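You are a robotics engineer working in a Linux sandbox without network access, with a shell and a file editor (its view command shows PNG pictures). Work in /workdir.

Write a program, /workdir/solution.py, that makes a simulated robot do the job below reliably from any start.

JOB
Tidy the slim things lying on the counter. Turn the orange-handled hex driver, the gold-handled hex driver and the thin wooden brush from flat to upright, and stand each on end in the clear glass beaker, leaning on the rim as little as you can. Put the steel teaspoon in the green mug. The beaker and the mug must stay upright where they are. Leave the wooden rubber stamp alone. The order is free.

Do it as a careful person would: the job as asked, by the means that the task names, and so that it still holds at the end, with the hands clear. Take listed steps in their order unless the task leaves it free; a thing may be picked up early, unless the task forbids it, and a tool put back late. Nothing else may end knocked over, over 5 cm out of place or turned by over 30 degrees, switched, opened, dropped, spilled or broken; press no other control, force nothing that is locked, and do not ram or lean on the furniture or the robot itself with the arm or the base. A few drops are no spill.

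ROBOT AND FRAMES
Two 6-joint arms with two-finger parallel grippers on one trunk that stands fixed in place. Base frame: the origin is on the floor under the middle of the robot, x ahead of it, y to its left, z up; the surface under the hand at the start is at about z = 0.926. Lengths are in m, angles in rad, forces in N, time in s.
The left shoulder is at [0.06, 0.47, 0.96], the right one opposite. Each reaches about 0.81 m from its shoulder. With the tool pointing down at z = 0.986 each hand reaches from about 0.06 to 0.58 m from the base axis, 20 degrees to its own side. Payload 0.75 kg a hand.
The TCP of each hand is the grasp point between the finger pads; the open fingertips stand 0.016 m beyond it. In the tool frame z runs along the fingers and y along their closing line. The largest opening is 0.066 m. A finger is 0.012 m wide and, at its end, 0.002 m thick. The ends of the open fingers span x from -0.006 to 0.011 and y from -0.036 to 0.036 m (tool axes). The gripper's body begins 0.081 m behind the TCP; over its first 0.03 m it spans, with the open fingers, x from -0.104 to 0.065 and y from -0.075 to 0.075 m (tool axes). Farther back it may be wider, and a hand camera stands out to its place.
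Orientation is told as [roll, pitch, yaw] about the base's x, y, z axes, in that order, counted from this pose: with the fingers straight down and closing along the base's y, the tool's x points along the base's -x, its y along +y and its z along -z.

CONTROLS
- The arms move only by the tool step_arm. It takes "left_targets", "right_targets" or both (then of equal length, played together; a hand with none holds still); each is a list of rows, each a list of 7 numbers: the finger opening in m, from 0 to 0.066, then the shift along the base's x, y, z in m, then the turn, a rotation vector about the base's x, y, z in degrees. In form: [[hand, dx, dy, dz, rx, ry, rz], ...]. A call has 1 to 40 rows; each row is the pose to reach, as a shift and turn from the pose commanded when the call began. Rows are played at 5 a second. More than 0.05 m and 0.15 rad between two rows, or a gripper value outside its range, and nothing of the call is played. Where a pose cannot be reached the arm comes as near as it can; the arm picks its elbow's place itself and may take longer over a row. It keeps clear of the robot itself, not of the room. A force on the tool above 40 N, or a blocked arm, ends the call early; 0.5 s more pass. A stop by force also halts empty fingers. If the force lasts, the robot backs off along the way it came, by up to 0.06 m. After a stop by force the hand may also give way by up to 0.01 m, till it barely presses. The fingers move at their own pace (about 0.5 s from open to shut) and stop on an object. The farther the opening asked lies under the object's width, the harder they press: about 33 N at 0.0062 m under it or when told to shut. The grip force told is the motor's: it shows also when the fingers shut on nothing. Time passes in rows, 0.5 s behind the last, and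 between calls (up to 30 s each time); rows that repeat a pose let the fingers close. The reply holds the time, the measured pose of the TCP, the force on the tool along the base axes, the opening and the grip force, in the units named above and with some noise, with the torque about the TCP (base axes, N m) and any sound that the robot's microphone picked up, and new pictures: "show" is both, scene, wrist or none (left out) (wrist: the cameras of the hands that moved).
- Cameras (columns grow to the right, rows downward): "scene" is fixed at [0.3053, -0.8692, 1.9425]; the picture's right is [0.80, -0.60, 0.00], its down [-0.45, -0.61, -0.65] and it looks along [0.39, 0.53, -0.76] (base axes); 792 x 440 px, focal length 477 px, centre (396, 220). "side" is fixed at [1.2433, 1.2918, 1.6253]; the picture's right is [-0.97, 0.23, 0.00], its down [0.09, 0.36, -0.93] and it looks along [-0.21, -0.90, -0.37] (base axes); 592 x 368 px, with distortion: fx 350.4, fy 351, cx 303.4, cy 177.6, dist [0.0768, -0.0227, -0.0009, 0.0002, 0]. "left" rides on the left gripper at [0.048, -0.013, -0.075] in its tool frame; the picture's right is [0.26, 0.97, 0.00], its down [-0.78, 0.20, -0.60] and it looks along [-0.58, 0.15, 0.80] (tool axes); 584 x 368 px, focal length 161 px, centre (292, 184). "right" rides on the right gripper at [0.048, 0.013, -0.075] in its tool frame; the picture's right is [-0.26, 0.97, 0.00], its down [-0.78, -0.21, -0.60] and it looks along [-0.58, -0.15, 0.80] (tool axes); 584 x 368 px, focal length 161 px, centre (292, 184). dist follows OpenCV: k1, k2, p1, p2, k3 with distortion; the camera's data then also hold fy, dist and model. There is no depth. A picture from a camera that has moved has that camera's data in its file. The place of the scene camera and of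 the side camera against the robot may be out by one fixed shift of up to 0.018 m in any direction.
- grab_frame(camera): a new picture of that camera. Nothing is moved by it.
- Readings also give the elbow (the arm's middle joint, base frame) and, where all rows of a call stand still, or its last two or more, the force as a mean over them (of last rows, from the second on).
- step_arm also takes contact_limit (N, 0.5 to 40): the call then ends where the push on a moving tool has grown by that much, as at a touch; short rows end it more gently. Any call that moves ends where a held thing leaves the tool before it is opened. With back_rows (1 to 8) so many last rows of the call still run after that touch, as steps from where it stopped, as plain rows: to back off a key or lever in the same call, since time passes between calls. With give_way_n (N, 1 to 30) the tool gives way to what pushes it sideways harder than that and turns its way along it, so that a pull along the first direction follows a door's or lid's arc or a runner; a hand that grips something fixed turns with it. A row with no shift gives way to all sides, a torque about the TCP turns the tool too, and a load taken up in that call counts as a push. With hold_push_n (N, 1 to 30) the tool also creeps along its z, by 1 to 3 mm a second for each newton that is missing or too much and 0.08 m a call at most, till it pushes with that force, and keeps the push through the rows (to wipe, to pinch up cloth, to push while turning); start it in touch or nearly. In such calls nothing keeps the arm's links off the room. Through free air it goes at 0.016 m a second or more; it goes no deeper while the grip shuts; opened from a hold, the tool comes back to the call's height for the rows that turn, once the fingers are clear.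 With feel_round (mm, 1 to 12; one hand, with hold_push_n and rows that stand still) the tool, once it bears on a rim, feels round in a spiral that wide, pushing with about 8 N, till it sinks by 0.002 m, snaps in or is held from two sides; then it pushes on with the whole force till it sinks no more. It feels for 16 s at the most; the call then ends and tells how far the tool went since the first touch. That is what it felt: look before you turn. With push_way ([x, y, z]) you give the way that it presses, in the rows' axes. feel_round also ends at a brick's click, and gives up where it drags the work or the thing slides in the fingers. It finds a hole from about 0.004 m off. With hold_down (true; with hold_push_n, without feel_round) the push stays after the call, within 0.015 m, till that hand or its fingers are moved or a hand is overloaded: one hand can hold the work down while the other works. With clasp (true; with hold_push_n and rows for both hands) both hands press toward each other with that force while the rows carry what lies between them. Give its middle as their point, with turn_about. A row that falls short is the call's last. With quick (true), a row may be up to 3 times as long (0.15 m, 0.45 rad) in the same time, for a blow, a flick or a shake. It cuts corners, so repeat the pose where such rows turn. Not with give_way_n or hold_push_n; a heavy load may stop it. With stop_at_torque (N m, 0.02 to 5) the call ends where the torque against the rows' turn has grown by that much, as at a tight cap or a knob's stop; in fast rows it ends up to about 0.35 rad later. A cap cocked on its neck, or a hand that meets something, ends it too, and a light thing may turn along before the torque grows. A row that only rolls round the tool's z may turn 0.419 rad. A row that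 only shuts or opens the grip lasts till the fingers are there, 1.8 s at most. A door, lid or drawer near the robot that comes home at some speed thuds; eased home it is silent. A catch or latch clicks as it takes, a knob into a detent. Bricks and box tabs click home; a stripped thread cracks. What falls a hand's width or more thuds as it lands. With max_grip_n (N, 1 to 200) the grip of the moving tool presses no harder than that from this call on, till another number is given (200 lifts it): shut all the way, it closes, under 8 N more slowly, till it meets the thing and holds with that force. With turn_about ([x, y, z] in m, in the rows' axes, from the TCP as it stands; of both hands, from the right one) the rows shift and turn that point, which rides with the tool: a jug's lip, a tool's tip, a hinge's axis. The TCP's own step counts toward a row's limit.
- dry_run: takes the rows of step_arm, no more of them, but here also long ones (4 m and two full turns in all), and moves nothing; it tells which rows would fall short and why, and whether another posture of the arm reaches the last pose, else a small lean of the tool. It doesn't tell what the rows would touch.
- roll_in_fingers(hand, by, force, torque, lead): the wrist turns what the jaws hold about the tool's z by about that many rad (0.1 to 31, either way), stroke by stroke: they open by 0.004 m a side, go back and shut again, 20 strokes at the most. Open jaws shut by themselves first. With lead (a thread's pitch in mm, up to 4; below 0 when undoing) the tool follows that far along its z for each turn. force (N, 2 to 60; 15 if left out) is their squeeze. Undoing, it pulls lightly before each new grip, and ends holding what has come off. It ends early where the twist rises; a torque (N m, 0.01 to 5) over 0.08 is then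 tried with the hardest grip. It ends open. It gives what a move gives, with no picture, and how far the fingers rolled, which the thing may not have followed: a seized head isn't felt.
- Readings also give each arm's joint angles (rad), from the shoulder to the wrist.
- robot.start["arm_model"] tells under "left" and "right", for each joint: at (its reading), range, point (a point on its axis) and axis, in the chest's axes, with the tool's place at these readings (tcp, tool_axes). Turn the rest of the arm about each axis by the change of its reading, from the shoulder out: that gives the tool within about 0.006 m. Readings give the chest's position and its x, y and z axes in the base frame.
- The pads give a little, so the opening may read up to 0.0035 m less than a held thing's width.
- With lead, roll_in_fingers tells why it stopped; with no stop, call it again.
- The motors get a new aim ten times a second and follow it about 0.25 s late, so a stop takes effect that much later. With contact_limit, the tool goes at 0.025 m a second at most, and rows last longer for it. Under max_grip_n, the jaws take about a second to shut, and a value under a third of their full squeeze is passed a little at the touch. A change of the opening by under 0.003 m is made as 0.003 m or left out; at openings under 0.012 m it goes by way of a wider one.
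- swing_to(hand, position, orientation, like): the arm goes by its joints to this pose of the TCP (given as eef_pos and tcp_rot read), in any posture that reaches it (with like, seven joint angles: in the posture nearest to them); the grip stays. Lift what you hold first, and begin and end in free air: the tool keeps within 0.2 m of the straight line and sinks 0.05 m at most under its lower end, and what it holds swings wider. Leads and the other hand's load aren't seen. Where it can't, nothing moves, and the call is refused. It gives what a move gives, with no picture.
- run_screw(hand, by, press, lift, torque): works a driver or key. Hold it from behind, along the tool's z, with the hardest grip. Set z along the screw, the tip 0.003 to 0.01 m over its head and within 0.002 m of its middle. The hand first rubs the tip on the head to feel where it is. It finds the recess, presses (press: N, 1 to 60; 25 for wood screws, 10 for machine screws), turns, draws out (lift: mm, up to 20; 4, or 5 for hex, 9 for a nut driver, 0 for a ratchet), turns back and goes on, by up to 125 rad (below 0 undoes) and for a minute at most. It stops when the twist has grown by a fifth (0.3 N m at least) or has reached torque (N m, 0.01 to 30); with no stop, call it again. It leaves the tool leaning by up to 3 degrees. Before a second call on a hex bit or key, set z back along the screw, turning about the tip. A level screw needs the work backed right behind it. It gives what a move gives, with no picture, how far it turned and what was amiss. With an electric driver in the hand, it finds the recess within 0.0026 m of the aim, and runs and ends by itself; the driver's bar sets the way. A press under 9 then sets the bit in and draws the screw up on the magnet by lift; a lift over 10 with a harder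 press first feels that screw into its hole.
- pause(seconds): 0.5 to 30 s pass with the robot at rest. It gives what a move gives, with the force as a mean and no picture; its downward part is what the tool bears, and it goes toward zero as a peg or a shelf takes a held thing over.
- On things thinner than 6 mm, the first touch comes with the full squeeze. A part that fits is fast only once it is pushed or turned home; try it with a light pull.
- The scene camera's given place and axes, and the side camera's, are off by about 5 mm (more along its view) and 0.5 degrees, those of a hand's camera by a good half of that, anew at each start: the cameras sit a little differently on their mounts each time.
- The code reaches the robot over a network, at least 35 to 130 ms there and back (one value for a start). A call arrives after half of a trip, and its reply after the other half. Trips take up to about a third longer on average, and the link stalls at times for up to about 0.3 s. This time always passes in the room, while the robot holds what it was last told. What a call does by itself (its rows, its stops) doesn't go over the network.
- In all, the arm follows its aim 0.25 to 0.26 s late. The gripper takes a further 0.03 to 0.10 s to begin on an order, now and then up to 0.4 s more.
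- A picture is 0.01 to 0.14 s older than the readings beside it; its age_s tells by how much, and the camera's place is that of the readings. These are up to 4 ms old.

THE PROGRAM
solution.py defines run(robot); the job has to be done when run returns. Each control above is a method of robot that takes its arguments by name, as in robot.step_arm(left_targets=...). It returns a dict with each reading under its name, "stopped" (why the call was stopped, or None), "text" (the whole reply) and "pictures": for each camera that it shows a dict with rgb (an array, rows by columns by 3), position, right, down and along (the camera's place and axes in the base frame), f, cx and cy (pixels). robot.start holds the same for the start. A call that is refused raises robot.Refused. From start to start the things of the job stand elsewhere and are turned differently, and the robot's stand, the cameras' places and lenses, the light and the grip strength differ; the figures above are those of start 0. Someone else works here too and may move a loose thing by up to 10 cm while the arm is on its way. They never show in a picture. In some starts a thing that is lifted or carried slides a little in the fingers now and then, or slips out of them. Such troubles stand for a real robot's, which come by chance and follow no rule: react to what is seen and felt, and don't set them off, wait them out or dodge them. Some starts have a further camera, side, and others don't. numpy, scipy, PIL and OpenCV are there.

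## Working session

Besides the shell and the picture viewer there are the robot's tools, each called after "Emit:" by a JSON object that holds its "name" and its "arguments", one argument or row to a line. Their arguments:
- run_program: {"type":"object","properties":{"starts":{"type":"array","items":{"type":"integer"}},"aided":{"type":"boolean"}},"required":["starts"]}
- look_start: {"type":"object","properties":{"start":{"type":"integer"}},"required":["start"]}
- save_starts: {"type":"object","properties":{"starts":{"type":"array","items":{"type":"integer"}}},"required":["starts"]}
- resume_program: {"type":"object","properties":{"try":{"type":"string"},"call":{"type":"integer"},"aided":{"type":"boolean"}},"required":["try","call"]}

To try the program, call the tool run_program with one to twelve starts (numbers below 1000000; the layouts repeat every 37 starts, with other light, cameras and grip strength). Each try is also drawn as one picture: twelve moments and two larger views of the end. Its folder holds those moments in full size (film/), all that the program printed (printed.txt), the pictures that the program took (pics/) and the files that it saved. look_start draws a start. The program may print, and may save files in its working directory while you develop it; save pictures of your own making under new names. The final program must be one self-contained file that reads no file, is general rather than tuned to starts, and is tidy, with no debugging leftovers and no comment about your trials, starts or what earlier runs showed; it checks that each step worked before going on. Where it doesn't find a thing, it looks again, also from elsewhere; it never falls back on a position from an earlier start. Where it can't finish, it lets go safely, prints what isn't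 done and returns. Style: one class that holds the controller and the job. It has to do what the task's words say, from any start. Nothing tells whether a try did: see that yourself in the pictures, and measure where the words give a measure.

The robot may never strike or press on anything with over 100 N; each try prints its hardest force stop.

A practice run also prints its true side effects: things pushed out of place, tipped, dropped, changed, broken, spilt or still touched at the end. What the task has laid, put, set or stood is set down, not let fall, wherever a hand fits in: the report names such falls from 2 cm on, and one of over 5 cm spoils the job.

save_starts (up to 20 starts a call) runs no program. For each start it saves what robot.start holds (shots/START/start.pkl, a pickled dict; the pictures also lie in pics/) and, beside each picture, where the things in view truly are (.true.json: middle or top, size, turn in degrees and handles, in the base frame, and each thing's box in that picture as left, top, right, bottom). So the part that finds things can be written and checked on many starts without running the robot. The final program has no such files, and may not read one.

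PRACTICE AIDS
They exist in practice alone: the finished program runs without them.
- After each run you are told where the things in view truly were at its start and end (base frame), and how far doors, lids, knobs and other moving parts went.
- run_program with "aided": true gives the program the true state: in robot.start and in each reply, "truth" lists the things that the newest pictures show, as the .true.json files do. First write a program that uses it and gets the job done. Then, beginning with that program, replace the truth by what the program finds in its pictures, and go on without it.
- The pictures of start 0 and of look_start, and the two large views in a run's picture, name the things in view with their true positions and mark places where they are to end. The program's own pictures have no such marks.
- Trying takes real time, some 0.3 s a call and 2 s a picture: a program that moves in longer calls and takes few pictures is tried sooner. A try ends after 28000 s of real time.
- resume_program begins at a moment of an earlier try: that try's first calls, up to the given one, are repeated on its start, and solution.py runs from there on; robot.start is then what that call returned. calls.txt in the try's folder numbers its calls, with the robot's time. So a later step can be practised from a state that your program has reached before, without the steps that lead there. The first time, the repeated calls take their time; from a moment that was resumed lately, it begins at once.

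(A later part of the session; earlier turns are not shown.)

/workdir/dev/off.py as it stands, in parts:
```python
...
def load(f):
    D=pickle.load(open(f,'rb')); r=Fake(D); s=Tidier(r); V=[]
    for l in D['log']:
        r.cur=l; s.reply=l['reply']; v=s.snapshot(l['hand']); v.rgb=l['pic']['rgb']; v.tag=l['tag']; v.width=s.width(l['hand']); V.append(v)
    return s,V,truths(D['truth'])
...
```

View /workdir/dev/a.png

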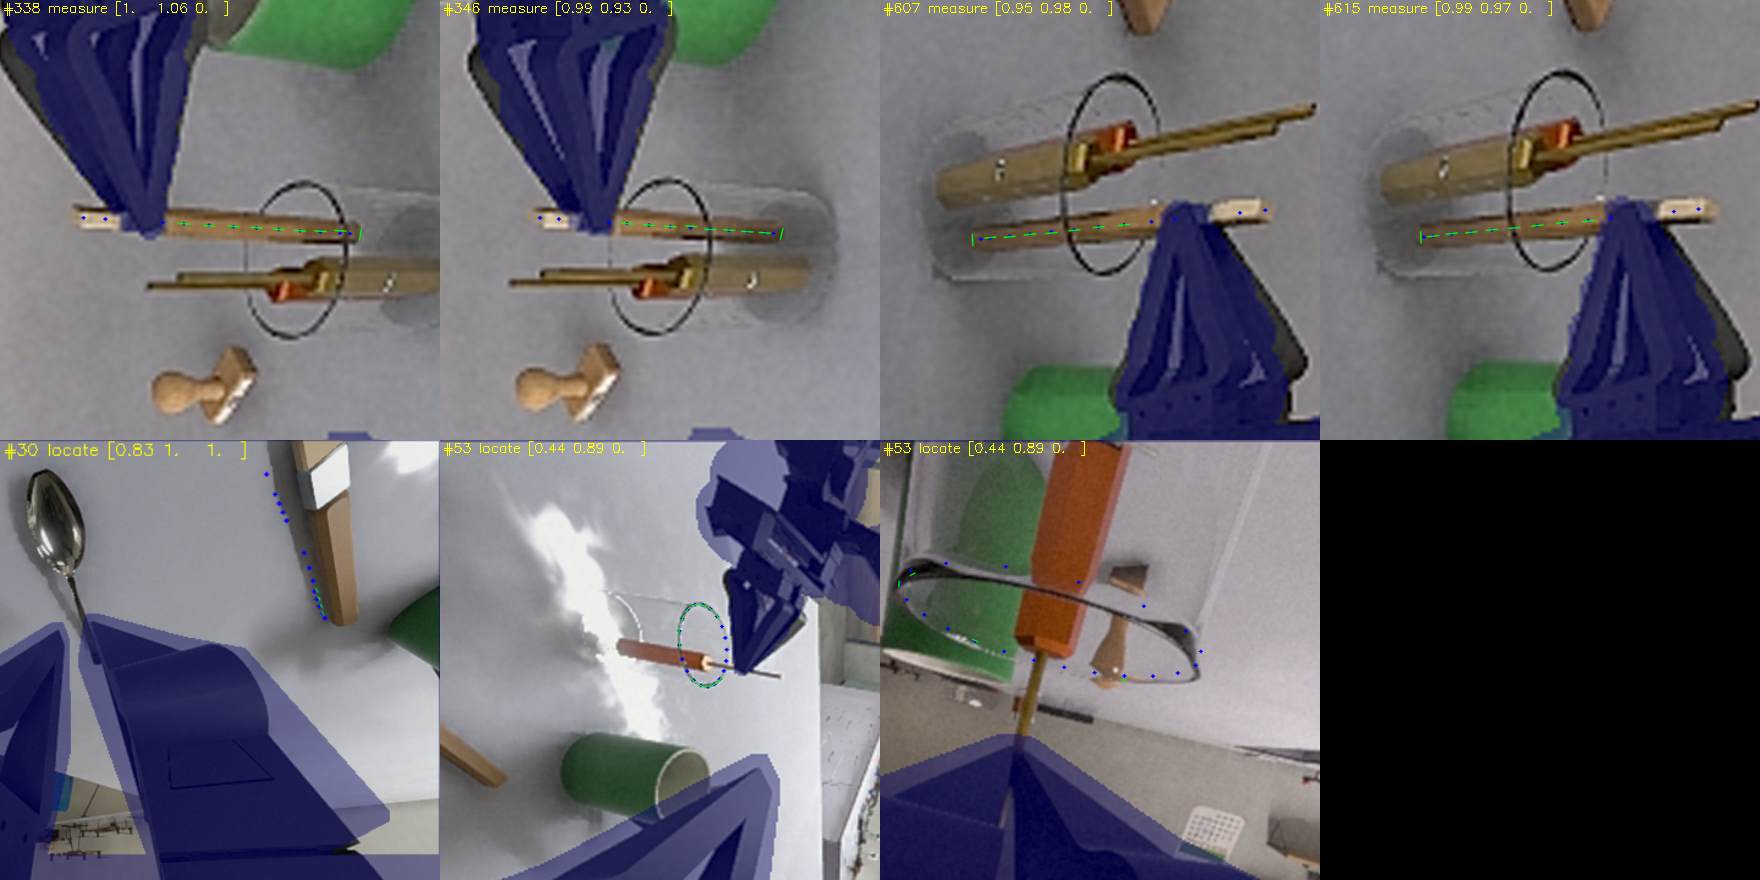

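```bash
cd /workdir; awk '$1>=145 && $1<=160' runs/018_start6/trace.txt | sed 's/  */ /g' | cut -c1-140; awk '$1>=1050 && $1<=1062' runs/018_start0/trace.txt | sed 's/  */ /g' | cut -c1-140; cd dev; OMP_NUM_THREADS=1 python - <<'E'
import pickle
for n,i in (('018_start6',159),('018_start0',1061)):
    D=pickle.load(open(f'/workdir/runs/{n}/log.pkl','rb'))
    for c in D['calls'][i-2:i+1]: print(c[0],[len(v) for v in c[1].values()],c[2]['time'],c[2]['stopped'],c[2]['left_grip_width'],c[2]['right_grip_width'])
    import collections; print(collections.Counter(c[0] for c in D['calls']))
    del D
E
```

```text
145 #60 locate beaker True [1. 1.05 0. ] [ 0.5516 -0.0063 0.926 ] [1. 0. 0.]
145 plan orange driver left 0.7 s122 p15 r0 
147 grip right 0.066 0.0656 tipz 281.2
148 grip left 0.026 0.0264 tipz 274.9
150 #62 locate orange driver True [0.93 0.72 0. ] [0.4735 0.3156 0.934 ] [-0.397 -0.918 0. ]
152 glide left [0.421 0.194 0.962] err [ 0.3 0.2 -1.3] [0. 0. 0.] tipz 19.4 F [3.6, -3.3, -5.9]
153 #64 locate orange driver True [0.91 0.72 0. ] [0.4731 0.3149 0.934 ] [-0.395 -0.919 0. ]
154 grip left 0.0134 0.0136 tipz 20.8
156 glide left [0.422 0.197 0.947] err [-0.1 1.3 -3.1] [0.5 0.3 0.3] tipz 2.0 F [-14.2, 14.5, -3.8]
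158 glide left [0.423 0.198 0.94 ] err [-0.2 -0.8 2.2] [-0.4 -0.4 -0.2] tipz 0.4 F [2.2, -4.1, 14.1]
159 grip left 0.0 0.0024 tipz 1.3
160 PRINT orange driver: it has slipped out of the fingers
1050 grip right 0.026 0.0263 tipz 54.3
1052 #645 locate spoon True [0.85 0.95 0. ] [ 0.4238 -0.1894 0.933 ] [ 0.678 -0.735 0. ]
1054 glide right [ 0.498 -0.27 0.962] err [-1.6 -0.5 0. ] [-0. 0.2 0.2] tipz 20.7 F [23.2, 7.4, 1.6]
1055 #647 locate spoon True [0.81 0.79 0. ] [ 0.424 -0.1896 0.933 ] [ 0.678 -0.736 0. ]
1056 grip right 0.017 0.0173 tipz 20.6
1058 glide right [ 0.495 -0.267 0.947] err [-0.6 1.2 -1.5] [ 0. 0.1 -0. ] tipz 3.6 F [-4.5, -1.4, 2.7]
1060 glide right [ 0.495 -0.266 0.94 ] err [ 0.5 -0.5 2.5] [ 0.1 -0.3 -0.3] tipz 0.7 F [17.6, 5.2, 17.9]
1061 grip right 0.0 0.0068 tipz 1.2
1062 PRINT spoon: it has slipped out of the fingers
step_arm [2] 304.3 None 0.014 0.0656
step_arm [2] 305.5 None 0.0024 0.0656
step_arm [10] 308.4 stopped in row 9 (left hand): the held thing left the tool; the commanded pose is now the measured one 0.0 0.0656
Counter({'step_arm': 163, 'grab_frame': 86, 'swing_to': 46})
step_arm [2] 1587.7 None 0.0659 0.0169
step_arm [2] 1588.9 None 0.0659 0.0068
step_arm [10] 1591.3 stopped in row 7 (right hand): the held thing left the tool; the commanded pose is now the measured one 0.0659 0.0
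Counter({'step_arm': 791, 'grab_frame': 390, 'swing_to': 94})
```

```bash
cd /workdir; ls; wc -l src/*.py dev/*.py; cat dev/build.sh; cat dev/ed.py; cat dev/rec.py
```

```text
dev
pics
runs
shots
solution.py
src
src_old
start0
   172 src/a_geometry.py
   379 src/b_vision.py
   329 src/c_motion.py
   230 src/d_look.py
   174 src/e_plan.py
   289 src/f_job.py
    20 dev/col.py
  1577 dev/core.py
   475 dev/core0.py
     5 dev/ed.py
    35 dev/errfit.py
    27 dev/exp1.py
    21 dev/force.py
    15 dev/force2.py
    22 dev/fr.py
    20 dev/fric.py
    14 dev/g.py
    13 dev/g2.py
    26 dev/g3.py
    42 dev/kin.py
    12 dev/lst.py
    27 dev/lst2.py
    36 dev/mock.py
    11 dev/mont.py
    52 dev/mot.py
    42 dev/off.py
    31 dev/ov.py
    59 dev/probe.py
    54 dev/rec.py
    35 dev/rp.py
    33 dev/survey_solution.py
    16 dev/t1.py
    30 dev/t10.py
    13 dev/t11.py
    14 dev/t2.py
    30 dev/t3.py
    10 dev/t4.py
    44 dev/t5.py
    10 dev/t6.py
    38 dev/t7.py
    30 dev/t8.py
    12 dev/t9.py
   118 dev/vis0.py
  4642 total
cd /workdir/src; (cat a_geometry.py; echo; echo; cat b_vision.py; echo; echo; cat c_motion.py; cat d_*.py e_*.py f_*.py 2>/dev/null) > /workdir/dev/core.py
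cd /workdir; cp dev/core.py solution.py
if [ "$1" != final ]; then cat >> solution.py <<'EOT'


def run(robot):
    import sys
    sys.path.insert(0, '/workdir/dev')
    import rec
    rec.wrap(globals(), robot)
EOT
fi
def sub(f,a,b,n=1):
    s=open(f).read(); assert a in s,(f,a); open(f,'w').write(s.replace(a,b) if n==0 else s.replace(a,b,n))
def cut(f,a,b,new):
    s=open(f).read(); i=s.index(a); j=s.index(b,i) if b else len(s); open(f,'w').write(s[:i]+new+s[j:])
A,B,C,D,E,F=['/workdir/src/'+x for x in('a_geometry.py','b_vision.py','c_motion.py','d_look.py','e_plan.py','f_job.py')]
"""development wrapper: logs calls, pictures and internal state"""
import pickle, copy, time, traceback, inspect, sys
import numpy as np
def wrap(ns, robot):
    T=ns['Tidier']; log=[]; calls=[]; out=open('trace.txt','w')
    class Proxy:
        start=robot.start; Refused=robot.Refused
        def __getattr__(self,name):
            def call(**k):
                try: r=getattr(robot,name)(**k)
                except Exception as e:
                    calls.append((name,k,None,str(e))); raise
                calls.append((name,k,r,None)); return r
            return call
    def note(*a): print(len(calls),*a,file=out,flush=True)
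    def state(s):
        return dict(arms={h:dict(error=a.error.copy(),shift=a.shift.copy(),load=None if not a.load else dict(name=a.load.thing.name,**{k:copy.deepcopy(v) for k,v in vars(a.load).items() if k!='thing'})) for h,a in s.arms.items()},
                    things={n:(t.state,None if t.pose is None else t.pose.copy()) for n,t in s.things.items()},reply={k:v for k,v in s.reply.items() if k!='pictures'})
    class D(T):
        def snapshot(s,hand):
            v=T.snapshot(s,hand); log.append(dict(kind='snap',call=len(calls)-1,hand=hand,where=[f.function for f in inspect.stack(0)[1:4]],**state(s))); v.index=len(log)-1; return v
        def glide(s,hand,tcp,axes=None,**k):
            T.glide(s,hand,tcp,axes,**k); p,R=s.tool(hand)
            note('glide',hand,tcp.round(3),'err',((p-tcp)*1e3).round(1),'' if axes is None else np.degrees(ns['rotation_vector'](R@axes.T)).round(1),'tipz %.1f'%((p+R@ns['FINGERTIP'])[2]*1e3-926),'F',s.reply[hand+'_wrist_force'])
        def grip(s,hand,o):
            T.grip(s,hand,o); p,R=s.tool(hand); note('grip',hand,round(o,4),s.width(hand),'tipz %.1f'%((p+R@ns['FINGERTIP'])[2]*1e3-926))
        def plan(s,thing):
            p=T.plan(s,thing)
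            if np.isfinite(p.cost):
                R=p.pinch.tool[:3,:3]; note('plan',thing.name,p.hand,'%.1f s%.0f p%.0f r%.0f'%(p.cost,p.pinch.along*1e3,np.degrees(np.arcsin(-R[0,2])),np.degrees(np.arctan2(R[1,2],-R[2,2]))),'flip'*int(R[0,0]>0),'shift'*p.shift_first)
            return p
    for fn in ('locate','measure','inspect'):
        def make(fn):
            def f(s,a,views,*r):
                ok=getattr(T,fn)(s,a,views,*r); t=s.arms[a].load.thing if fn=='measure' else a
                like=getattr(ns['identify'],'last',(0,0,0)); pass
                log.append(dict(kind=fn,name=t.name,ok=ok,views=[v.index for v in views],like=like,args=r,**state(s)))
                extra=''
                if fn=='measure':
                    L=s.arms[a].load; g=np.linalg.inv(L.held)@np.r_[ns['FINGERTIP'],1]; extra='tip in thing %s pitch %.1f yaw %.1f'%((g[:3]*1e3).round(1),np.degrees(np.arcsin(-L.held[2,0])),np.degrees(L.held[1,0]))
                    V=s.things[t.shape.vessel]; extra+=' foot %s lean %s'%(((t.pose[:3,3]-V.pose[:3,3])*1e3).round(1),np.degrees(t.pose[:2,0]).round(1))
                elif fn=='inspect' and ok: extra='foot %s lean %s'%(((t.pose[:3,3]-s.things[t.shape.vessel].pose[:3,3])*1e3).round(1),np.degrees(t.pose[:2,0]).round(1))
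                elif t.pose is not None: extra='%s %s'%(t.pose[:3,3].round(4),t.pose[:3,0].round(3))
                note('#%d'%(len(log)-1),fn,t.name,bool(ok),np.round(like,2),extra); return ok
            return f
        setattr(D,fn,make(fn))
    ns['print']=lambda *a:(note('PRINT',*a),print(len(calls),str(' '.join(a))[:150]))
    s=D(Proxy())
    try: s.work()
    except Exception as e: traceback.print_exc(file=out); print('CRASH',repr(e),traceback.extract_tb(e.__traceback__)[-1][1:3])
    finally:
        log.append(dict(kind='end',**state(s))); out.flush()
        print('leans',[(t.name[:3],t.state[:5],round(float(np.degrees(ns['lean'](t))),1)) for t in s.things.values() if t.shape.length and t.pose is not None])
        pickle.dump(dict(log=log,calls=calls,start=robot.start),open('log.pkl','wb'))
```

```bash
cd /workdir; cat src/a_geometry.py src/b_vision.py
```

```text
"""Stand two hex drivers and a brush upright in a beaker and put a teaspoon in a mug.

The arms first look the counter over and calibrate their own joint errors on what they see.
Each slim thing is then pinched near its upper end, turned upright, measured in the fingers
with the other hand's camera and set down on its flat end, so that it stands by itself.
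"""
from itertools import groupby
from types import SimpleNamespace as Record

import cv2
import numpy as np
from scipy.spatial import Delaunay
from scipy.spatial.transform import Rotation

X, Y, Z = np.eye(3)
COUNTER = 0.926
OTHER = {'left': 'right', 'right': 'left'}

# The arm: lengths, the crank in the upper arm, and the part of each joint's range that is used.
SHOULDER = {'left': np.array([0.06, 0.47, 0.96]), 'right': np.array([0.06, -0.47, 0.96])}
JOINT_SIGN = {'left': np.array([-1, 1, 1, -1, 1, -1]), 'right': np.ones(6)}
UPPER_ARM, FOREARM, WRIST_TO_TCP, CRANK = 0.30585, 0.300, 0.19974, 0.19595
JOINT_LOW = np.array([-1.7, -0.85, 0.40, -2.90, 0.22, -2.90])
JOINT_HIGH = np.array([1.7, 1.20, 2.55, 2.90, 2.12, 2.90])
STRETCHED_ELBOW = 0.88
REST = np.array([0.0, -0.5, 1.6, 0.0, 1.5, 0.0])
TOOL_DOWN = np.diag([-1.0, 1.0, -1.0])

# How far an arm may be from its readings: for a whole run, and from one posture to the next.
ARM_DOUBT = np.r_[np.radians([0.8, 1.2, 1.2, 1.5, 3, 3]), [0.009] * 3, [0.0008] * 3, [0.007] * 3]
SLACK_DOUBT = np.radians([0.1, 0.15, 0.15, 0.2, 0.2, 0.2])

# The hand in the tool frame. A finger's y counts from its pad; spheres are x, y, z, radius.
FINGERTIP = np.array([0.003, 0.0, 0.017])
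FINGER_OUTLINE = np.array([[16.6, 25.1, -31.7], [7.6, 0.5, 17.9],
                           [-1.6, -0.1, 15.0], [-20.3, 5.5, -28.9]]) / 1000
FINGER_HULL = np.array([
    [[8, 0, 18], [8, 2, 18], [-2, 0, 17], [-2, 2, 17]],
    [[21, 0, -36], [18, 25, -32], [-21, 2, -32], [-16, 25, -34]],
    [[26, 3, -50], [26, 27, -50], [-21, 5, -56], [-21, 27, -56]],
    [[20, 8, -70], [20, 29, -70], [-21, 8, -70], [-21, 29, -70]]]) / 1000
FINGER_SPHERES = np.array([
    [3, 0.5, 13, 5], [2.5, 2, 5, 7.5], [2, 4, -5, 10.5],
    [1, 7, -18, 15], [1, 10, -36, 20], [2.5, 13, -58, 24]]) / 1000
PALM_SPHERES = np.array([
    [0, 56, -100, 27], [0, -56, -100, 27], [0, 22, -104, 32], [0, -22, -104, 32],
    [-50, 0, -105, 28], [-84, 0, -110, 34], [50, 0, -88, 26],
    [0, 0, -145, 42], [0, 0, -195, 42]]) / 1000
TIP_SPHERES = 6
SHUT, AJAR, OPEN, WIDE = 0.0, 0.013, 0.026, 0.066

# Distances kept while working.
STAND_OFF, OVER_RIM, SPOT_RADIUS, LET_GO = 0.05, 0.016, 0.0165, 0.012


def unit(vector):
    return vector / np.maximum(np.linalg.norm(vector, axis=-1, keepdims=True), 1e-12)


def dot(a, b):
    return np.sum(a * b, axis=-1)


def apply(matrix, vector):
    return (matrix @ np.asarray(vector)[..., None])[..., 0]


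def transposed(matrix):
    return np.swapaxes(matrix, -1, -2)


def ramp(value, low, high):
    """0 at low, 1 at high, linear between them."""
    return np.clip((value - low) / (high - low), 0, 1)


def turn(axis, angle):
    """Rotation matrices about unit axes; both arguments broadcast."""
    angle = np.asarray(angle, float)[..., None, None]
    skew = np.cross(np.eye(3), np.asarray(axis, float)[..., None, :])
    return np.eye(3) + np.sin(angle) * skew + (1 - np.cos(angle)) * (skew @ skew)


def twist(vector):
    """Rotation matrices of rotation vectors."""
    return turn(unit(vector), np.linalg.norm(vector, axis=-1))


def rotation_vector(matrix):
    return Rotation.from_matrix(matrix).as_rotvec()


def level(angle):
    """Horizontal unit vectors with these headings."""
    return np.stack([np.cos(angle), np.sin(angle), np.zeros_like(angle)], axis=-1)


def heading(vector):
    return np.arctan2(vector[..., 1], vector[..., 0])


def combinations(*options):
    """One flat array for each list of options, together holding every combination."""
    return [grid.ravel() for grid in np.meshgrid(*options, indexing='ij')]


def forward(hand, joints):
    """TCP, tool axes, elbow and wrist for joint angles of any batch shape."""
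    q = np.moveaxis(joints, -1, 0)
    base = turn(Z, q[0])
    elbow = SHOULDER[hand] + UPPER_ARM * (base @ turn(Y, q[1] + CRANK))[..., 2]
    forearm = base @ turn(Y, q[1] + q[2])
    wrist = elbow + FOREARM * forearm[..., 2]
    axes = forearm @ turn(Z, q[3]) @ turn(Y, q[4]) @ turn(Z, q[5])
    return wrist + WRIST_TO_TCP * axes[..., 2], axes, elbow, wrist


def inverse(hand, tcp, axes):
    """Joint angles with the elbow up and the wrist bent forward; out of reach, it is straight."""
    wrist = tcp - WRIST_TO_TCP * axes[..., 2] - SHOULDER[hand]
    cosine = (dot(wrist, wrist) - UPPER_ARM ** 2 - FOREARM ** 2) / (2 * UPPER_ARM * FOREARM)
    bend = np.arccos(np.clip(cosine, -1, 1))
    swing = heading(wrist)
    lean = (np.arctan2(np.hypot(wrist[..., 0], wrist[..., 1]), wrist[..., 2])
            - np.arctan2(FOREARM * np.sin(bend), UPPER_ARM + FOREARM * np.cos(bend)))
    rest = transposed(turn(Z, swing) @ turn(Y, lean + bend)) @ axes
    return np.stack([swing, lean - CRANK, bend + CRANK, heading(rest[..., 2]),
                     np.arccos(np.clip(rest[..., 2, 2], -1, 1)),
                     np.arctan2(rest[..., 2, 1], -rest[..., 2, 0])], axis=-1)


def joint_room(joints):
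    """The least angle left to a limit; rolled over, the hand's body limits the wrist's bend."""
    room = np.minimum(joints - JOINT_LOW, JOINT_HIGH - joints).min(axis=-1)
    bend_limit = JOINT_HIGH[4] - 0.17 * ramp(np.abs(joints[..., 5]), 1.0, 2.0)
    return np.minimum(room, bend_limit - joints[..., 4])


def friction_lag(joints):
    """How far each joint rests from its command after moving up, and after moving down."""
    load = np.sin(joints[1] + CRANK)
    return (np.array([-2, -1.5 + 9.5 * load, -1, -2, -2, -3]) / 1000,
            np.array([2, 31 + 26 * load, 14, 3, 7, 3]) / 1000)


def resample(corners, step):
    """Joint angles along a polyline, about step apart, and their distance along it."""
    along = np.r_[0, np.cumsum(np.abs(np.diff(corners, axis=0)).max(axis=1) + 1e-9)]
    stations = np.linspace(0, along[-1], int(along[-1] / step) + 2)
    return np.stack([np.interp(stations, along, column) for column in corners.T], 1), stations


def project(camera, points):
    """Pixels and depths of points; a batch of cameras broadcasts against them."""
    local = apply(transposed(camera.axes), points - camera.eye)
    depth = local[..., 2]
    return camera.centre + camera.focal * local[..., :2] / np.maximum(depth, 1e-3)[..., None], depth


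def back_project(camera, pixels, height):
    """Where the rays through these pixels come down to a height; NaN where they do not."""
    rays = np.c_[(pixels - camera.centre) / camera.focal, np.ones(len(pixels))] @ camera.axes.T
    drop = np.where(rays[:, 2] < -0.05, rays[:, 2], np.nan)
    return camera.eye + rays * ((height - camera.eye[2]) / drop)[:, None]


def look_up(image, pixels, depth, outside):
    """The image's values at the nearest pixels."""
    column, row = np.moveaxis(np.rint(np.clip(pixels, -9, 9999)).astype(int), -1, 0)
    inside = ((column >= 0) & (column < image.shape[1]) & (row >= 0) & (row < image.shape[0])
              & (depth > 0.02))
    return np.where(inside, image[row * inside, column * inside], outside)
def frame(origin, axes):
    """Homogeneous poses from origins and axes."""
    pose = np.zeros(np.broadcast_shapes(origin.shape[:-1], axes.shape[:-2]) + (4, 4))
    pose[..., :3, :3], pose[..., :3, 3], pose[..., 3, 3] = axes, origin, 1
    return pose


def placed(pose, points):
    """A thing's own points in the frame that its pose is given in."""
    return points @ transposed(pose[..., :3, :3]) + pose[..., None, :3, 3]


def nudged(pose, change, pivot):
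    """A pose shifted along and turned about its own axes, at a pivot on its x axis."""
    axes = twist(change[..., 3:])
    return pose @ frame(change[..., :3] + pivot * (X - axes[..., 0]), axes)


def drawn_back(tool, distance):
    return tool @ frame(-distance * Z, np.eye(3))


def lifted(tool):
    """Where a tool goes to take what it has pinched off the counter."""
    return frame(0.025 * Z, np.eye(3)) @ drawn_back(tool, 0.02)


def resting(shape, place):
    """The pose of a thing that rests on the counter at x, y and a heading."""
    height = np.full(place.shape[:-1] + (1,), COUNTER + shape.height)
    return frame(np.concatenate([place[..., :2], height], axis=-1), turn(Z, place[..., 2]))


def at_rest(shape):
    return 'lying' if shape.length else 'standing'


def middle(thing):
    return placed(thing.pose, thing.shape.length / 2 * X[None])[0]


def lean(thing):
    return np.arccos(np.clip(thing.pose[2, 0], -1, 1))


# What the things look like. A slim thing's origin is its foot, the end it will stand on,
# and its x runs along it.
# Bars are stripes of one colour: point, direction, half sizes, colour, contrast.
# Ends are where a stripe stops: point, outward direction, radius, offset aside, colour, contrast.
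# Spots are points that have a colour, or with a negative weight lack it: point, colour, weight.
# Bulk is for keeping clear (point, radius, rise) and cover for what it hides (point, radius).
# Holds are where it can be pinched: point, width, cost.
ORANGE, GOLD, WOOD, GREEN, WARM, DARK, STEEL = range(7)


def bars(first, last, count, radius, colour, contrast, direction=X):
    return [[*(along * direction), *direction, radius, radius, radius, colour, contrast]
            for along in np.linspace(first, last, count)]


def beads(first, last, radius):
    count = int((last - first) / 0.011)
    return [[along, 0, 0, radius, radius]
            for along in np.linspace(first + radius, last - radius, count)]


def shape(**parts):
    tables = {'bars': 11, 'ends': 10, 'spots': 5, 'bulk': 5, 'holds': 5}
    parts.update({name: np.reshape(parts.get(name, []), (-1, width))
                  for name, width in tables.items()})
    parts['cover'] = np.reshape(parts.get('cover', parts['bulk'][:, :4]), (-1, 4))
    return Record(**{'length': 0.0, 'height': 0.0, 'round': False, 'vessel': None, **parts})


def driver_shape(colour):
    return shape(
        length=0.165, height=0.008, vessel='beaker', seed=(colour, 0.041 * X),
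        bars=bars(0.009, 0.077, 7, 0.0088, colour, 0.7) + bars(0.099, 0.156, 5, 0.0017, WARM, 0.25),
        ends=[[along, 0, 0, *out, 0.0055, aside, colour, 0.7]
              for along, out in ((0.0005, -X), (0.087, X)) for aside in (-0.004, 0.004)
              ] + [[0.1627, 0, 0, *X, 0.001, 0, WARM, 0.2]],
        spots=[[-0.014, 0, 0, colour, -1.0]],
        bulk=beads(0, 0.088, 0.0095) + beads(0.087, 0.165, 0.003),
        holds=[[0.122, 0, 0, 0.0034, 0], [0.134, 0, 0, 0.0034, 1], [0.11, 0, 0, 0.0034, 1],
               [0.15, 0, 0, 0.0034, 3], [0.06, 0, 0, 0.018, 0], [0.02, 0, 0, 0.017, 1]])


def spoon_point(along):
    """A point of the spoon's middle line, which arches between the bowl and the handle's end."""
    return [along, 0, np.interp(along, [0.03, 0.055, 0.08, 0.1, 0.12],
                                [0, 0.0035, 0.0015, -0.0026, -0.0045])]


WORK_AREA = np.column_stack(combinations(np.linspace(0.35, 0.78, 6), np.linspace(-0.75, 0.55, 14),
                                         [COUNTER]))
RIM_RADIUS, RIM_HEIGHT = 0.0345, 0.094
MUG_HANDLE = np.array([[55, 0, 80], [68, 0, 73], [72, 0, 58], [64, 0, 40], [52, 0, 28]]) / 1000
RODS = ('orange driver', 'gold driver', 'brush')
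ORDER = ('spoon', *RODS)
RING = level(np.linspace(0, 2 * np.pi, 20, endpoint=False))
SHAPES = {
    'orange driver': driver_shape(ORANGE),
    'gold driver': driver_shape(GOLD),
    'brush': shape(
        length=0.159, height=0.0055, vessel='beaker', seed=(WOOD, 0.055 * X),
        bars=bars(0.007, 0.103, 8, 0.0055, WOOD, 0.6) + bars(0.142, 0.152, 2, 0.006, WARM, 0.12),
        ends=[[0, 0, 0, *-X, 0.005, 0, WOOD, 0.6], [0.114, 0, 0, *X, 0, 0, WOOD, 0.6]],
        spots=[[-0.011, 0, 0, WOOD, -1.0], [0.125, 0, 0, WOOD, -2.0]],
        bulk=beads(0, 0.159, 0.007),
        holds=[[0.123, 0, 0, 0.014, 0], [0.108, 0, 0, 0.013, 1], [0.07, 0, 0, 0.012, 0],
               [0.04, 0, 0, 0.011, 1], [0.015, 0, 0, 0.011, 3]]),
    'spoon': shape(
        length=0.14, height=0.007, vessel='mug', seed=(STEEL, 0.022 * X),
        bars=[[*spoon_point(along), *X, 0, half, thick, STEEL, 0.45]
              for stations, half, thick in (((0.012, 0.018, 0.024, 0.03), 0.0135, 0.004),
                                            ((0.055, 0.07, 0.085), 0.0025, 0.0015),
                                            ((0.1, 0.111, 0.122, 0.132), 0.004, 0.0015))
              for along in stations],
        ends=[[0, 0, 0, *-X, 0, 0, STEEL, 0.45], [*spoon_point(0.14), *X, 0, 0, STEEL, 0.45]],
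        spots=[[-0.01, 0, 0, STEEL, -1.0], [*spoon_point(0.149), STEEL, -1.0]],
        bulk=beads(0, 0.055, 0.015) + beads(0.05, 0.14, 0.006),
        holds=[[*spoon_point(0.098), 0.007, 0], [*spoon_point(0.108), 0.008, 1.5],
               [*spoon_point(0.07), 0.005, 0]]),
    'beaker': shape(
        round=True, floor=0.004, seed=(None, RIM_RADIUS * X + RIM_HEIGHT * Z),
        bars=[[*(RIM_RADIUS * out + RIM_HEIGHT * Z), *np.cross(Z, out), *[0.0008] * 3, DARK, 0.15]
              for out in RING],
        bulk=[[0, 0, 0, 0.038, 0.095]], cover=[]),
    'mug': shape(
        round=True, floor=0.01, seed=(GREEN, 0.02 * Z),
        bars=bars(0.01, 0.035, 4, 0.039, GREEN, 0.7, Z),
        ends=[[0, 0, z, *out, radius * np.cos(angle), radius * np.sin(angle), GREEN, 0.7]
              for z, out, radius in ((0.004, -Z, 0.038), (0.095, Z, -0.039))
              for angle in (-0.6, 0, 0.6)],
        bulk=[[0, 0, 0, 0.04, 0.095], [0.048, 0, 0, 0.01, 0.088], [0.066, 0, 0, 0.012, 0.085]],
        cover=[[0, 0, 0.018, 0.043], [0, 0, 0.048, 0.043], [0, 0, 0.078, 0.043],
               [0.058, 0, 0.068, 0.021], [0.055, 0, 0.04, 0.021]]),
    'stamp': shape(
        seed=(WOOD, 0.01 * Z),
        spots=([[0, 0, z, WOOD, 1.0] for z in (0.025, 0.04, 0.055, 0.068)]
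               + [[x, y, 0.012, WOOD, 0.6] for x in (-0.022, 0.022) for y in (-0.008, 0.008)]
               + [[*(0.05 * out + 0.01 * Z), WOOD, -0.3] for out in RING[::4]]),
        bulk=[[0, 0, 0, 0.038, 0.03], [0, 0, 0, 0.02, 0.08]],
        cover=[[0, 0, 0.012, 0.036], [0, 0, 0.055, 0.025]]),
}


def finger_shape(camera, opening):
    """The edges of the open fingertips in the tool frame, as the hand's own camera sees them."""
    stations = [(a, b, share) for a, b in ((1, 0), (2, 3)) for share in (0.07, 0.15, 0.25, 0.35)]
    stations += [(1, 2, share) for share in (0.3, 0.5, 0.7)]
    ends = []
    for side in (1, -1):
        corners = (FINGER_OUTLINE + [0, opening / 2, 0]) * [1, side, 1]
        for a, b, share in stations:
            point = corners[a] + share * (corners[b] - corners[a])
            out = unit(np.cross(corners[b] - corners[a], point - camera.eye))
            ends.append([*point, *out * np.sign(out @ (point - corners.mean(axis=0))), 0, 0, 0, 0.5])
    return shape(ends=ends)


def colour_maps(rgb, counter, hidden):
    """How far each pixel has each colour, with the counter's pixels taken as grey."""
    image = cv2.GaussianBlur(rgb.astype(np.float32), (0, 0), 0.6)
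    pixels = image[counter]
    brightness = pixels.sum(axis=1)
    low, high = np.percentile(brightness, [55, 88])
    grey = np.median(pixels[(brightness >= low) & (brightness <= high)], axis=0)
    red, green, blue = np.moveaxis(image / np.maximum(grey, 1), -1, 0)
    warm = (red - blue) / (red + blue + 0.1)
    hue = (red - green) / np.maximum(red - blue, 0.03) + 0.15 * warm
    clipped = ramp(image[..., 0], 235, 250)
    cool = np.maximum(red, blue)
    greenness = (green - cool) / (green + cool + 0.1)
    light = (red + green + blue) / 3
    coloured = np.maximum(ramp(warm, 0.15, 0.3), ramp(greenness, 0.08, 0.16))
    plain = ((light > 0.4) & (light < 1.4) & (coloured < 0.3) & ~hidden).astype(np.float32)
    around = ((cv2.blur(light * plain, (71, 71)) + 0.01) / (cv2.blur(plain, (71, 71)) + 0.01))
    steel = (ramp(light / around, 0.9, 0.35) * (1 - coloured)).astype(np.float32)
    return np.stack([
        ramp(warm, 0.15, 0.7) * ramp(hue, 0.6, 0.68),
        ramp(warm * (1 + 0.6 * clipped), 0.1, 0.42) * ramp(hue, 0.5, 0.45)
        * np.maximum(ramp(hue, 0.18, 0.28), clipped),
        ramp(warm, 0.07, 0.34) * ramp(hue, 0.43, 0.49) * ramp(hue, 0.69, 0.61),
        ramp(greenness, 0.03, 0.2),
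        np.clip(warm, 0, 0.6),
        -np.log(light + 0.1),
        cv2.morphologyEx(steel, cv2.MORPH_CLOSE, np.ones((3, 3)))]).astype(np.float32)


def sample(view, colour, points):
    """A view's colour maps at points in its camera's frame; NaN where it does not see."""
    depth = np.maximum(points[..., 2], 1e-3)
    height, width = view.maps.shape[1:]
    column = np.clip(view.camera.centre[0] + view.camera.focal * points[..., 0] / depth, 0, width - 1.01)
    row = np.clip(view.camera.centre[1] + view.camera.focal * points[..., 1] / depth, 0, height - 1.01)
    left, top = column.astype(np.int32), row.astype(np.int32)
    right, below = column - left, row - top
    index = (colour.astype(np.int32) * height + top) * width + left
    upper, lower = (view.maps.take(start) * (1 - right) + view.maps.take(start + 1) * right
                    for start in (index, index + width))
    return np.where(depth > 0.02, upper * (1 - below) + lower * below, np.nan)


def in_camera(view, poses):
    """Poses in a view's camera frame, and the camera's place in the frames of the poses."""
    relative = np.linalg.inv(frame(view.camera.eye, view.camera.axes)) @ poses
    eye = -apply(transposed(relative[..., :3, :3]), relative[..., :3, 3])
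    return relative.astype(np.float32), eye[..., None, :].astype(np.float32)


def crossing(view, points, along, across):
    """The picture's normal to a line, and the step across the line that is one pixel along it."""
    depth = np.maximum(points[..., 2:], 0.02)
    along, across = (way[..., :2] - points[..., :2] * way[..., 2:] / depth for way in (along, across))
    normal = unit(along[..., ::-1] * np.float32([-1, 1]))
    return normal, depth[..., 0] / (view.camera.focal * np.maximum(np.abs(dot(normal, across)), 0.1))


def end_edges(ends, eye):
    """Where the ends' outlines lie for an eye, the way along them and the way out across them."""
    sight, outward = unit(ends[:, :3] - eye), ends[:, 3:6]
    facing = dot(sight, outward)[..., None]
    away = unit(sight - facing * outward)
    along = np.cross(outward, away)
    return (ends[:, :3] - ends[:, 6:7] * np.sign(facing) * away + ends[:, 7:8] * along,
            along, unit(outward - facing * sight))


def likeness(views, shape, poses):
    """How well a shape shows at these poses where it can be seen, and how much of it can."""
    bar, end, spot = (part.astype(np.float32) for part in (shape.bars, shape.ends, shape.spots))
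    worth = np.r_[np.ones(len(bar)), np.full(len(end), 0.6), spot[:, 4]]
    total = seen = 0
    distances = [np.linalg.norm(poses[..., :3, 3] - view.camera.eye, axis=-1) for view in views]
    weights = (np.maximum(np.min(distances, axis=0), 0.3) / np.maximum(distances, 0.3)) ** 2
    for view, weight in zip(views, weights):
        relative, eye = in_camera(view, poses)
        across = unit(np.cross(bar[:, 3:6], bar[:, :3] - eye))
        half = np.linalg.norm(across * bar[:, 6:9], axis=-1)
        points, axes = placed(relative, bar[:, :3]), transposed(relative[..., :3, :3])
        across = across @ axes
        pixel = crossing(view, points, bar[:, 3:6] @ axes, across)[1]
        inner, outer = np.maximum(0.55 * half, 0.8 * pixel), 1.15 * half + 2.6 * pixel
        left, right, *inside = (sample(view, bar[:, 9], points + offset[..., None] * across)
                                for offset in (-outer, outer, -inner, 0 * inner, inner))
        wide = ramp(half / pixel, 0.5, 2.5)
        stripe = (wide * np.mean(inside, axis=0) + (1 - wide) * np.max(inside, axis=0)
                  - np.fmax(left, right))
        stripe = np.clip(stripe / (bar[:, 10] * np.clip(half / pixel, 0.6, 1)), 0, 1)
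        edges, _, out = end_edges(end, eye)
        edges = edges @ axes + relative[..., None, :3, 3]
        out = out @ axes * (0.001 + 1.5 * edges[..., 2:] / view.camera.focal)
        step = sample(view, end[:, 8], edges - out) - sample(view, end[:, 8], edges + out)
        marked = sample(view, spot[:, 3], placed(relative, spot[:, :3]))
        shown = np.concatenate([stripe, np.clip(step / end[:, 9], 0, 1), marked], axis=-1)
        total += weight * (np.nan_to_num(shown) @ worth)
        seen += weight * (np.isfinite(shown) @ worth.clip(0))
    whole = worth.clip(0).sum()
    return total / (seen + 0.2 * (whole - seen).clip(0)), seen / whole


def evidence(like, seen):
    return like * np.sqrt(seen / (seen + 1.5))


def trace(view, shape, pose, reach):
    """Find a shape's bars and ends within some pixels of where a pose puts them.

    Each mark is a point of the shape, the pixel found, the picture's normal there and a doubt.
    """
    relative, eye = in_camera(view, pose)
    bar, end = shape.bars, shape.ends
    edges, edgeways, out = end_edges(end, eye)
    local = np.r_[bar[:, :3], edges]
    across = np.r_[unit(np.cross(bar[:, 3:6], bar[:, :3] - eye)), out]
    half = np.r_[np.linalg.norm(across[:len(bar)] * bar[:, 6:9], axis=-1), np.zeros(len(end))]
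    colour, contrast = np.r_[bar[:, 9:], end[:, 8:]].T
    along = np.r_[bar[:, 3:6], edgeways] @ relative[:3, :3].T
    points, across = placed(relative, local), across @ relative[:3, :3].T
    normal, pixel = crossing(view, points, along, across)
    half = np.where(half > 0, np.maximum(half / pixel, 0.7), 0)
    blur = np.maximum(0.9, 0.18 * half)
    steps = np.linspace(-1, 1, 91) * (half + reach + 2.5 * blur)[:, None]
    profile = sample(view, colour[:, None],
                     points[:, None] + (steps * pixel[:, None])[..., None] * across[:, None])
    shifts = np.linspace(-reach, reach, 61)
    slopes = []
    for side in (1, -1):
        lag = (steps[:, None] - shifts[:, None] - side * half[:, None, None]) / blur[:, None, None]
        kernel = -side * lag * np.exp(-lag ** 2 / 2)
        kernel -= kernel.mean(axis=-1, keepdims=True)
        slopes.append(2 * apply(kernel, profile) / np.abs(kernel).sum(axis=-1))
    response = np.where(half[:, None] > 0, (slopes[0] + slopes[1]) / 2, slopes[0])
    peak = np.argmax(np.nan_to_num(response), axis=1)
    rows = np.arange(len(peak))
    weaker = np.where(half > 0, np.minimum(*slopes)[rows, peak], response[rows, peak])
    good = (weaker > 0.25 * contrast) & (peak > 0) & (peak < len(shifts) - 1)
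    found = points + (shifts[peak] * pixel)[:, None] * across
    found = view.camera.centre + view.camera.focal * found[:, :2] / np.maximum(found[:, 2:], 0.02)
    doubt = np.hypot(0.35, np.where(half > 0, 0.0003 / pixel + 0.03 * half, 0.0008 / pixel))
    return np.c_[local, found, normal, doubt][good]


def misfit(camera, points, marks):
    """How far points project from their marks, in units of the marks' doubt."""
    return dot(project(camera, points)[0] - marks[:, 3:5], marks[:, 5:7]) / marks[:, 7]


def trust(residual):
    return 1 / (1 + (residual / 2) ** 2)


def fit(views, shape, pose, spread, pivot, reaches=(4, 2.5, 2)):
    """The pose near this one that best fits the marks traced in the views, and the marks."""
    change = np.zeros(6)
    for reach in reaches:
        marks = [trace(view, shape, nudged(pose, change * spread, pivot), reach) for view in views]
        for _ in range(4):
            trials = nudged(pose, (change + 1e-3 * np.eye(7, 6, -1)) * spread, pivot)
            residual = np.concatenate([misfit(view.camera, placed(trials, found[:, :3]), found)
                                       for view, found in zip(views, marks)], axis=1)
            slope = (residual[1:] - residual[0]) / 1e-3
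            weighted = slope * trust(residual[0] * 2 / reach)
            change -= np.linalg.solve(weighted @ slope.T + np.eye(6), weighted @ residual[0] + change)
    return nudged(pose, change * spread, pivot), marks


def climb(views, shape, poses, spread, pivot, random):
    """The best pose that a random search finds from these, its likeness and its share seen."""
    for scale in (1, 0.6, 0.35, 0.2, 0):
        like, seen = likeness(views, shape, poses)
        order = np.argsort(-evidence(like, seen))[:int(4 + 30 * scale)]
        if scale:
            changes = random.normal(0, scale, (len(order), 500 // len(order), 6)) * spread
            changes[:, 0] = 0
            poses = nudged(poses[order, None], changes, pivot).reshape(-1, 4, 4)
    return poses[order[0]], like[order[0]], seen[order[0]]


def identify(views, shape, expected, others, spread, pivot, random):
    """Fit a shape from an expected pose, if any, unless it shows clearly better from another one.

    Gives the pose and its likeness, which is 0 if the shape is not seen well enough.
    """
    starts = [] if expected is None else [expected]
    if len(others):
        starts.append(climb(views, shape, np.array(others), spread, pivot, random)[0])
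    if not starts:
        return None, 0
    poses = np.array([fit(views, shape, start, spread, pivot, (5, 3, 2))[0]
                      if len(shape.bars) else start for start in starts])
    like, seen = likeness(views, shape, poses)
    best = np.argmax(evidence(like, seen) * [1.1, 1][:len(poses)])
    identify.last = like[best], seen[best], best
    return poses[best], like[best] if like[best] > 0.45 and seen[best] > 0.3 else 0


def candidates(view, shape, centre, radius):
    """Poses on the counter that the coloured pixels of a view suggest within a circle."""
    colour, anchor = shape.seed
    if colour is None:
        dark = np.nan_to_num(view.maps[DARK], nan=2.0)
        strength = 4 * cv2.morphologyEx(dark, cv2.MORPH_TOPHAT, np.ones((7, 7), np.uint8))
        strength *= (view.maps[WARM] < 0.15) & (view.maps[GREEN] < 0.3)
    else:
        strength = np.nan_to_num(view.maps[colour])
    rows, columns = np.nonzero((strength > 0.5) & view.near_plain)
    points = back_project(view.camera, np.c_[columns, rows], COUNTER + shape.height + anchor[2])
    rays = points - view.camera.eye
    points = points[(np.linalg.norm(points[:, :2] - centre[:2], axis=1) < radius + 0.06)
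                    & (np.linalg.norm(rays, axis=1) < 0.7) & (unit(rays)[:, 2] < -0.22)]
    cell = 0.005
    while len(cells := np.unique(np.floor(points[:, :2] / cell), axis=0, return_index=True)[1]) > 250:
        cell *= 1.2
    angles = np.linspace(0, 2 * np.pi, 60 if anchor[0] else 16, endpoint=False)
    index, angle = combinations(cells, angles)
    origins = points[index] - anchor[0] * level(angle)
    return resting(shape, np.c_[origins[:, :2], angle * (not shape.round)])
```

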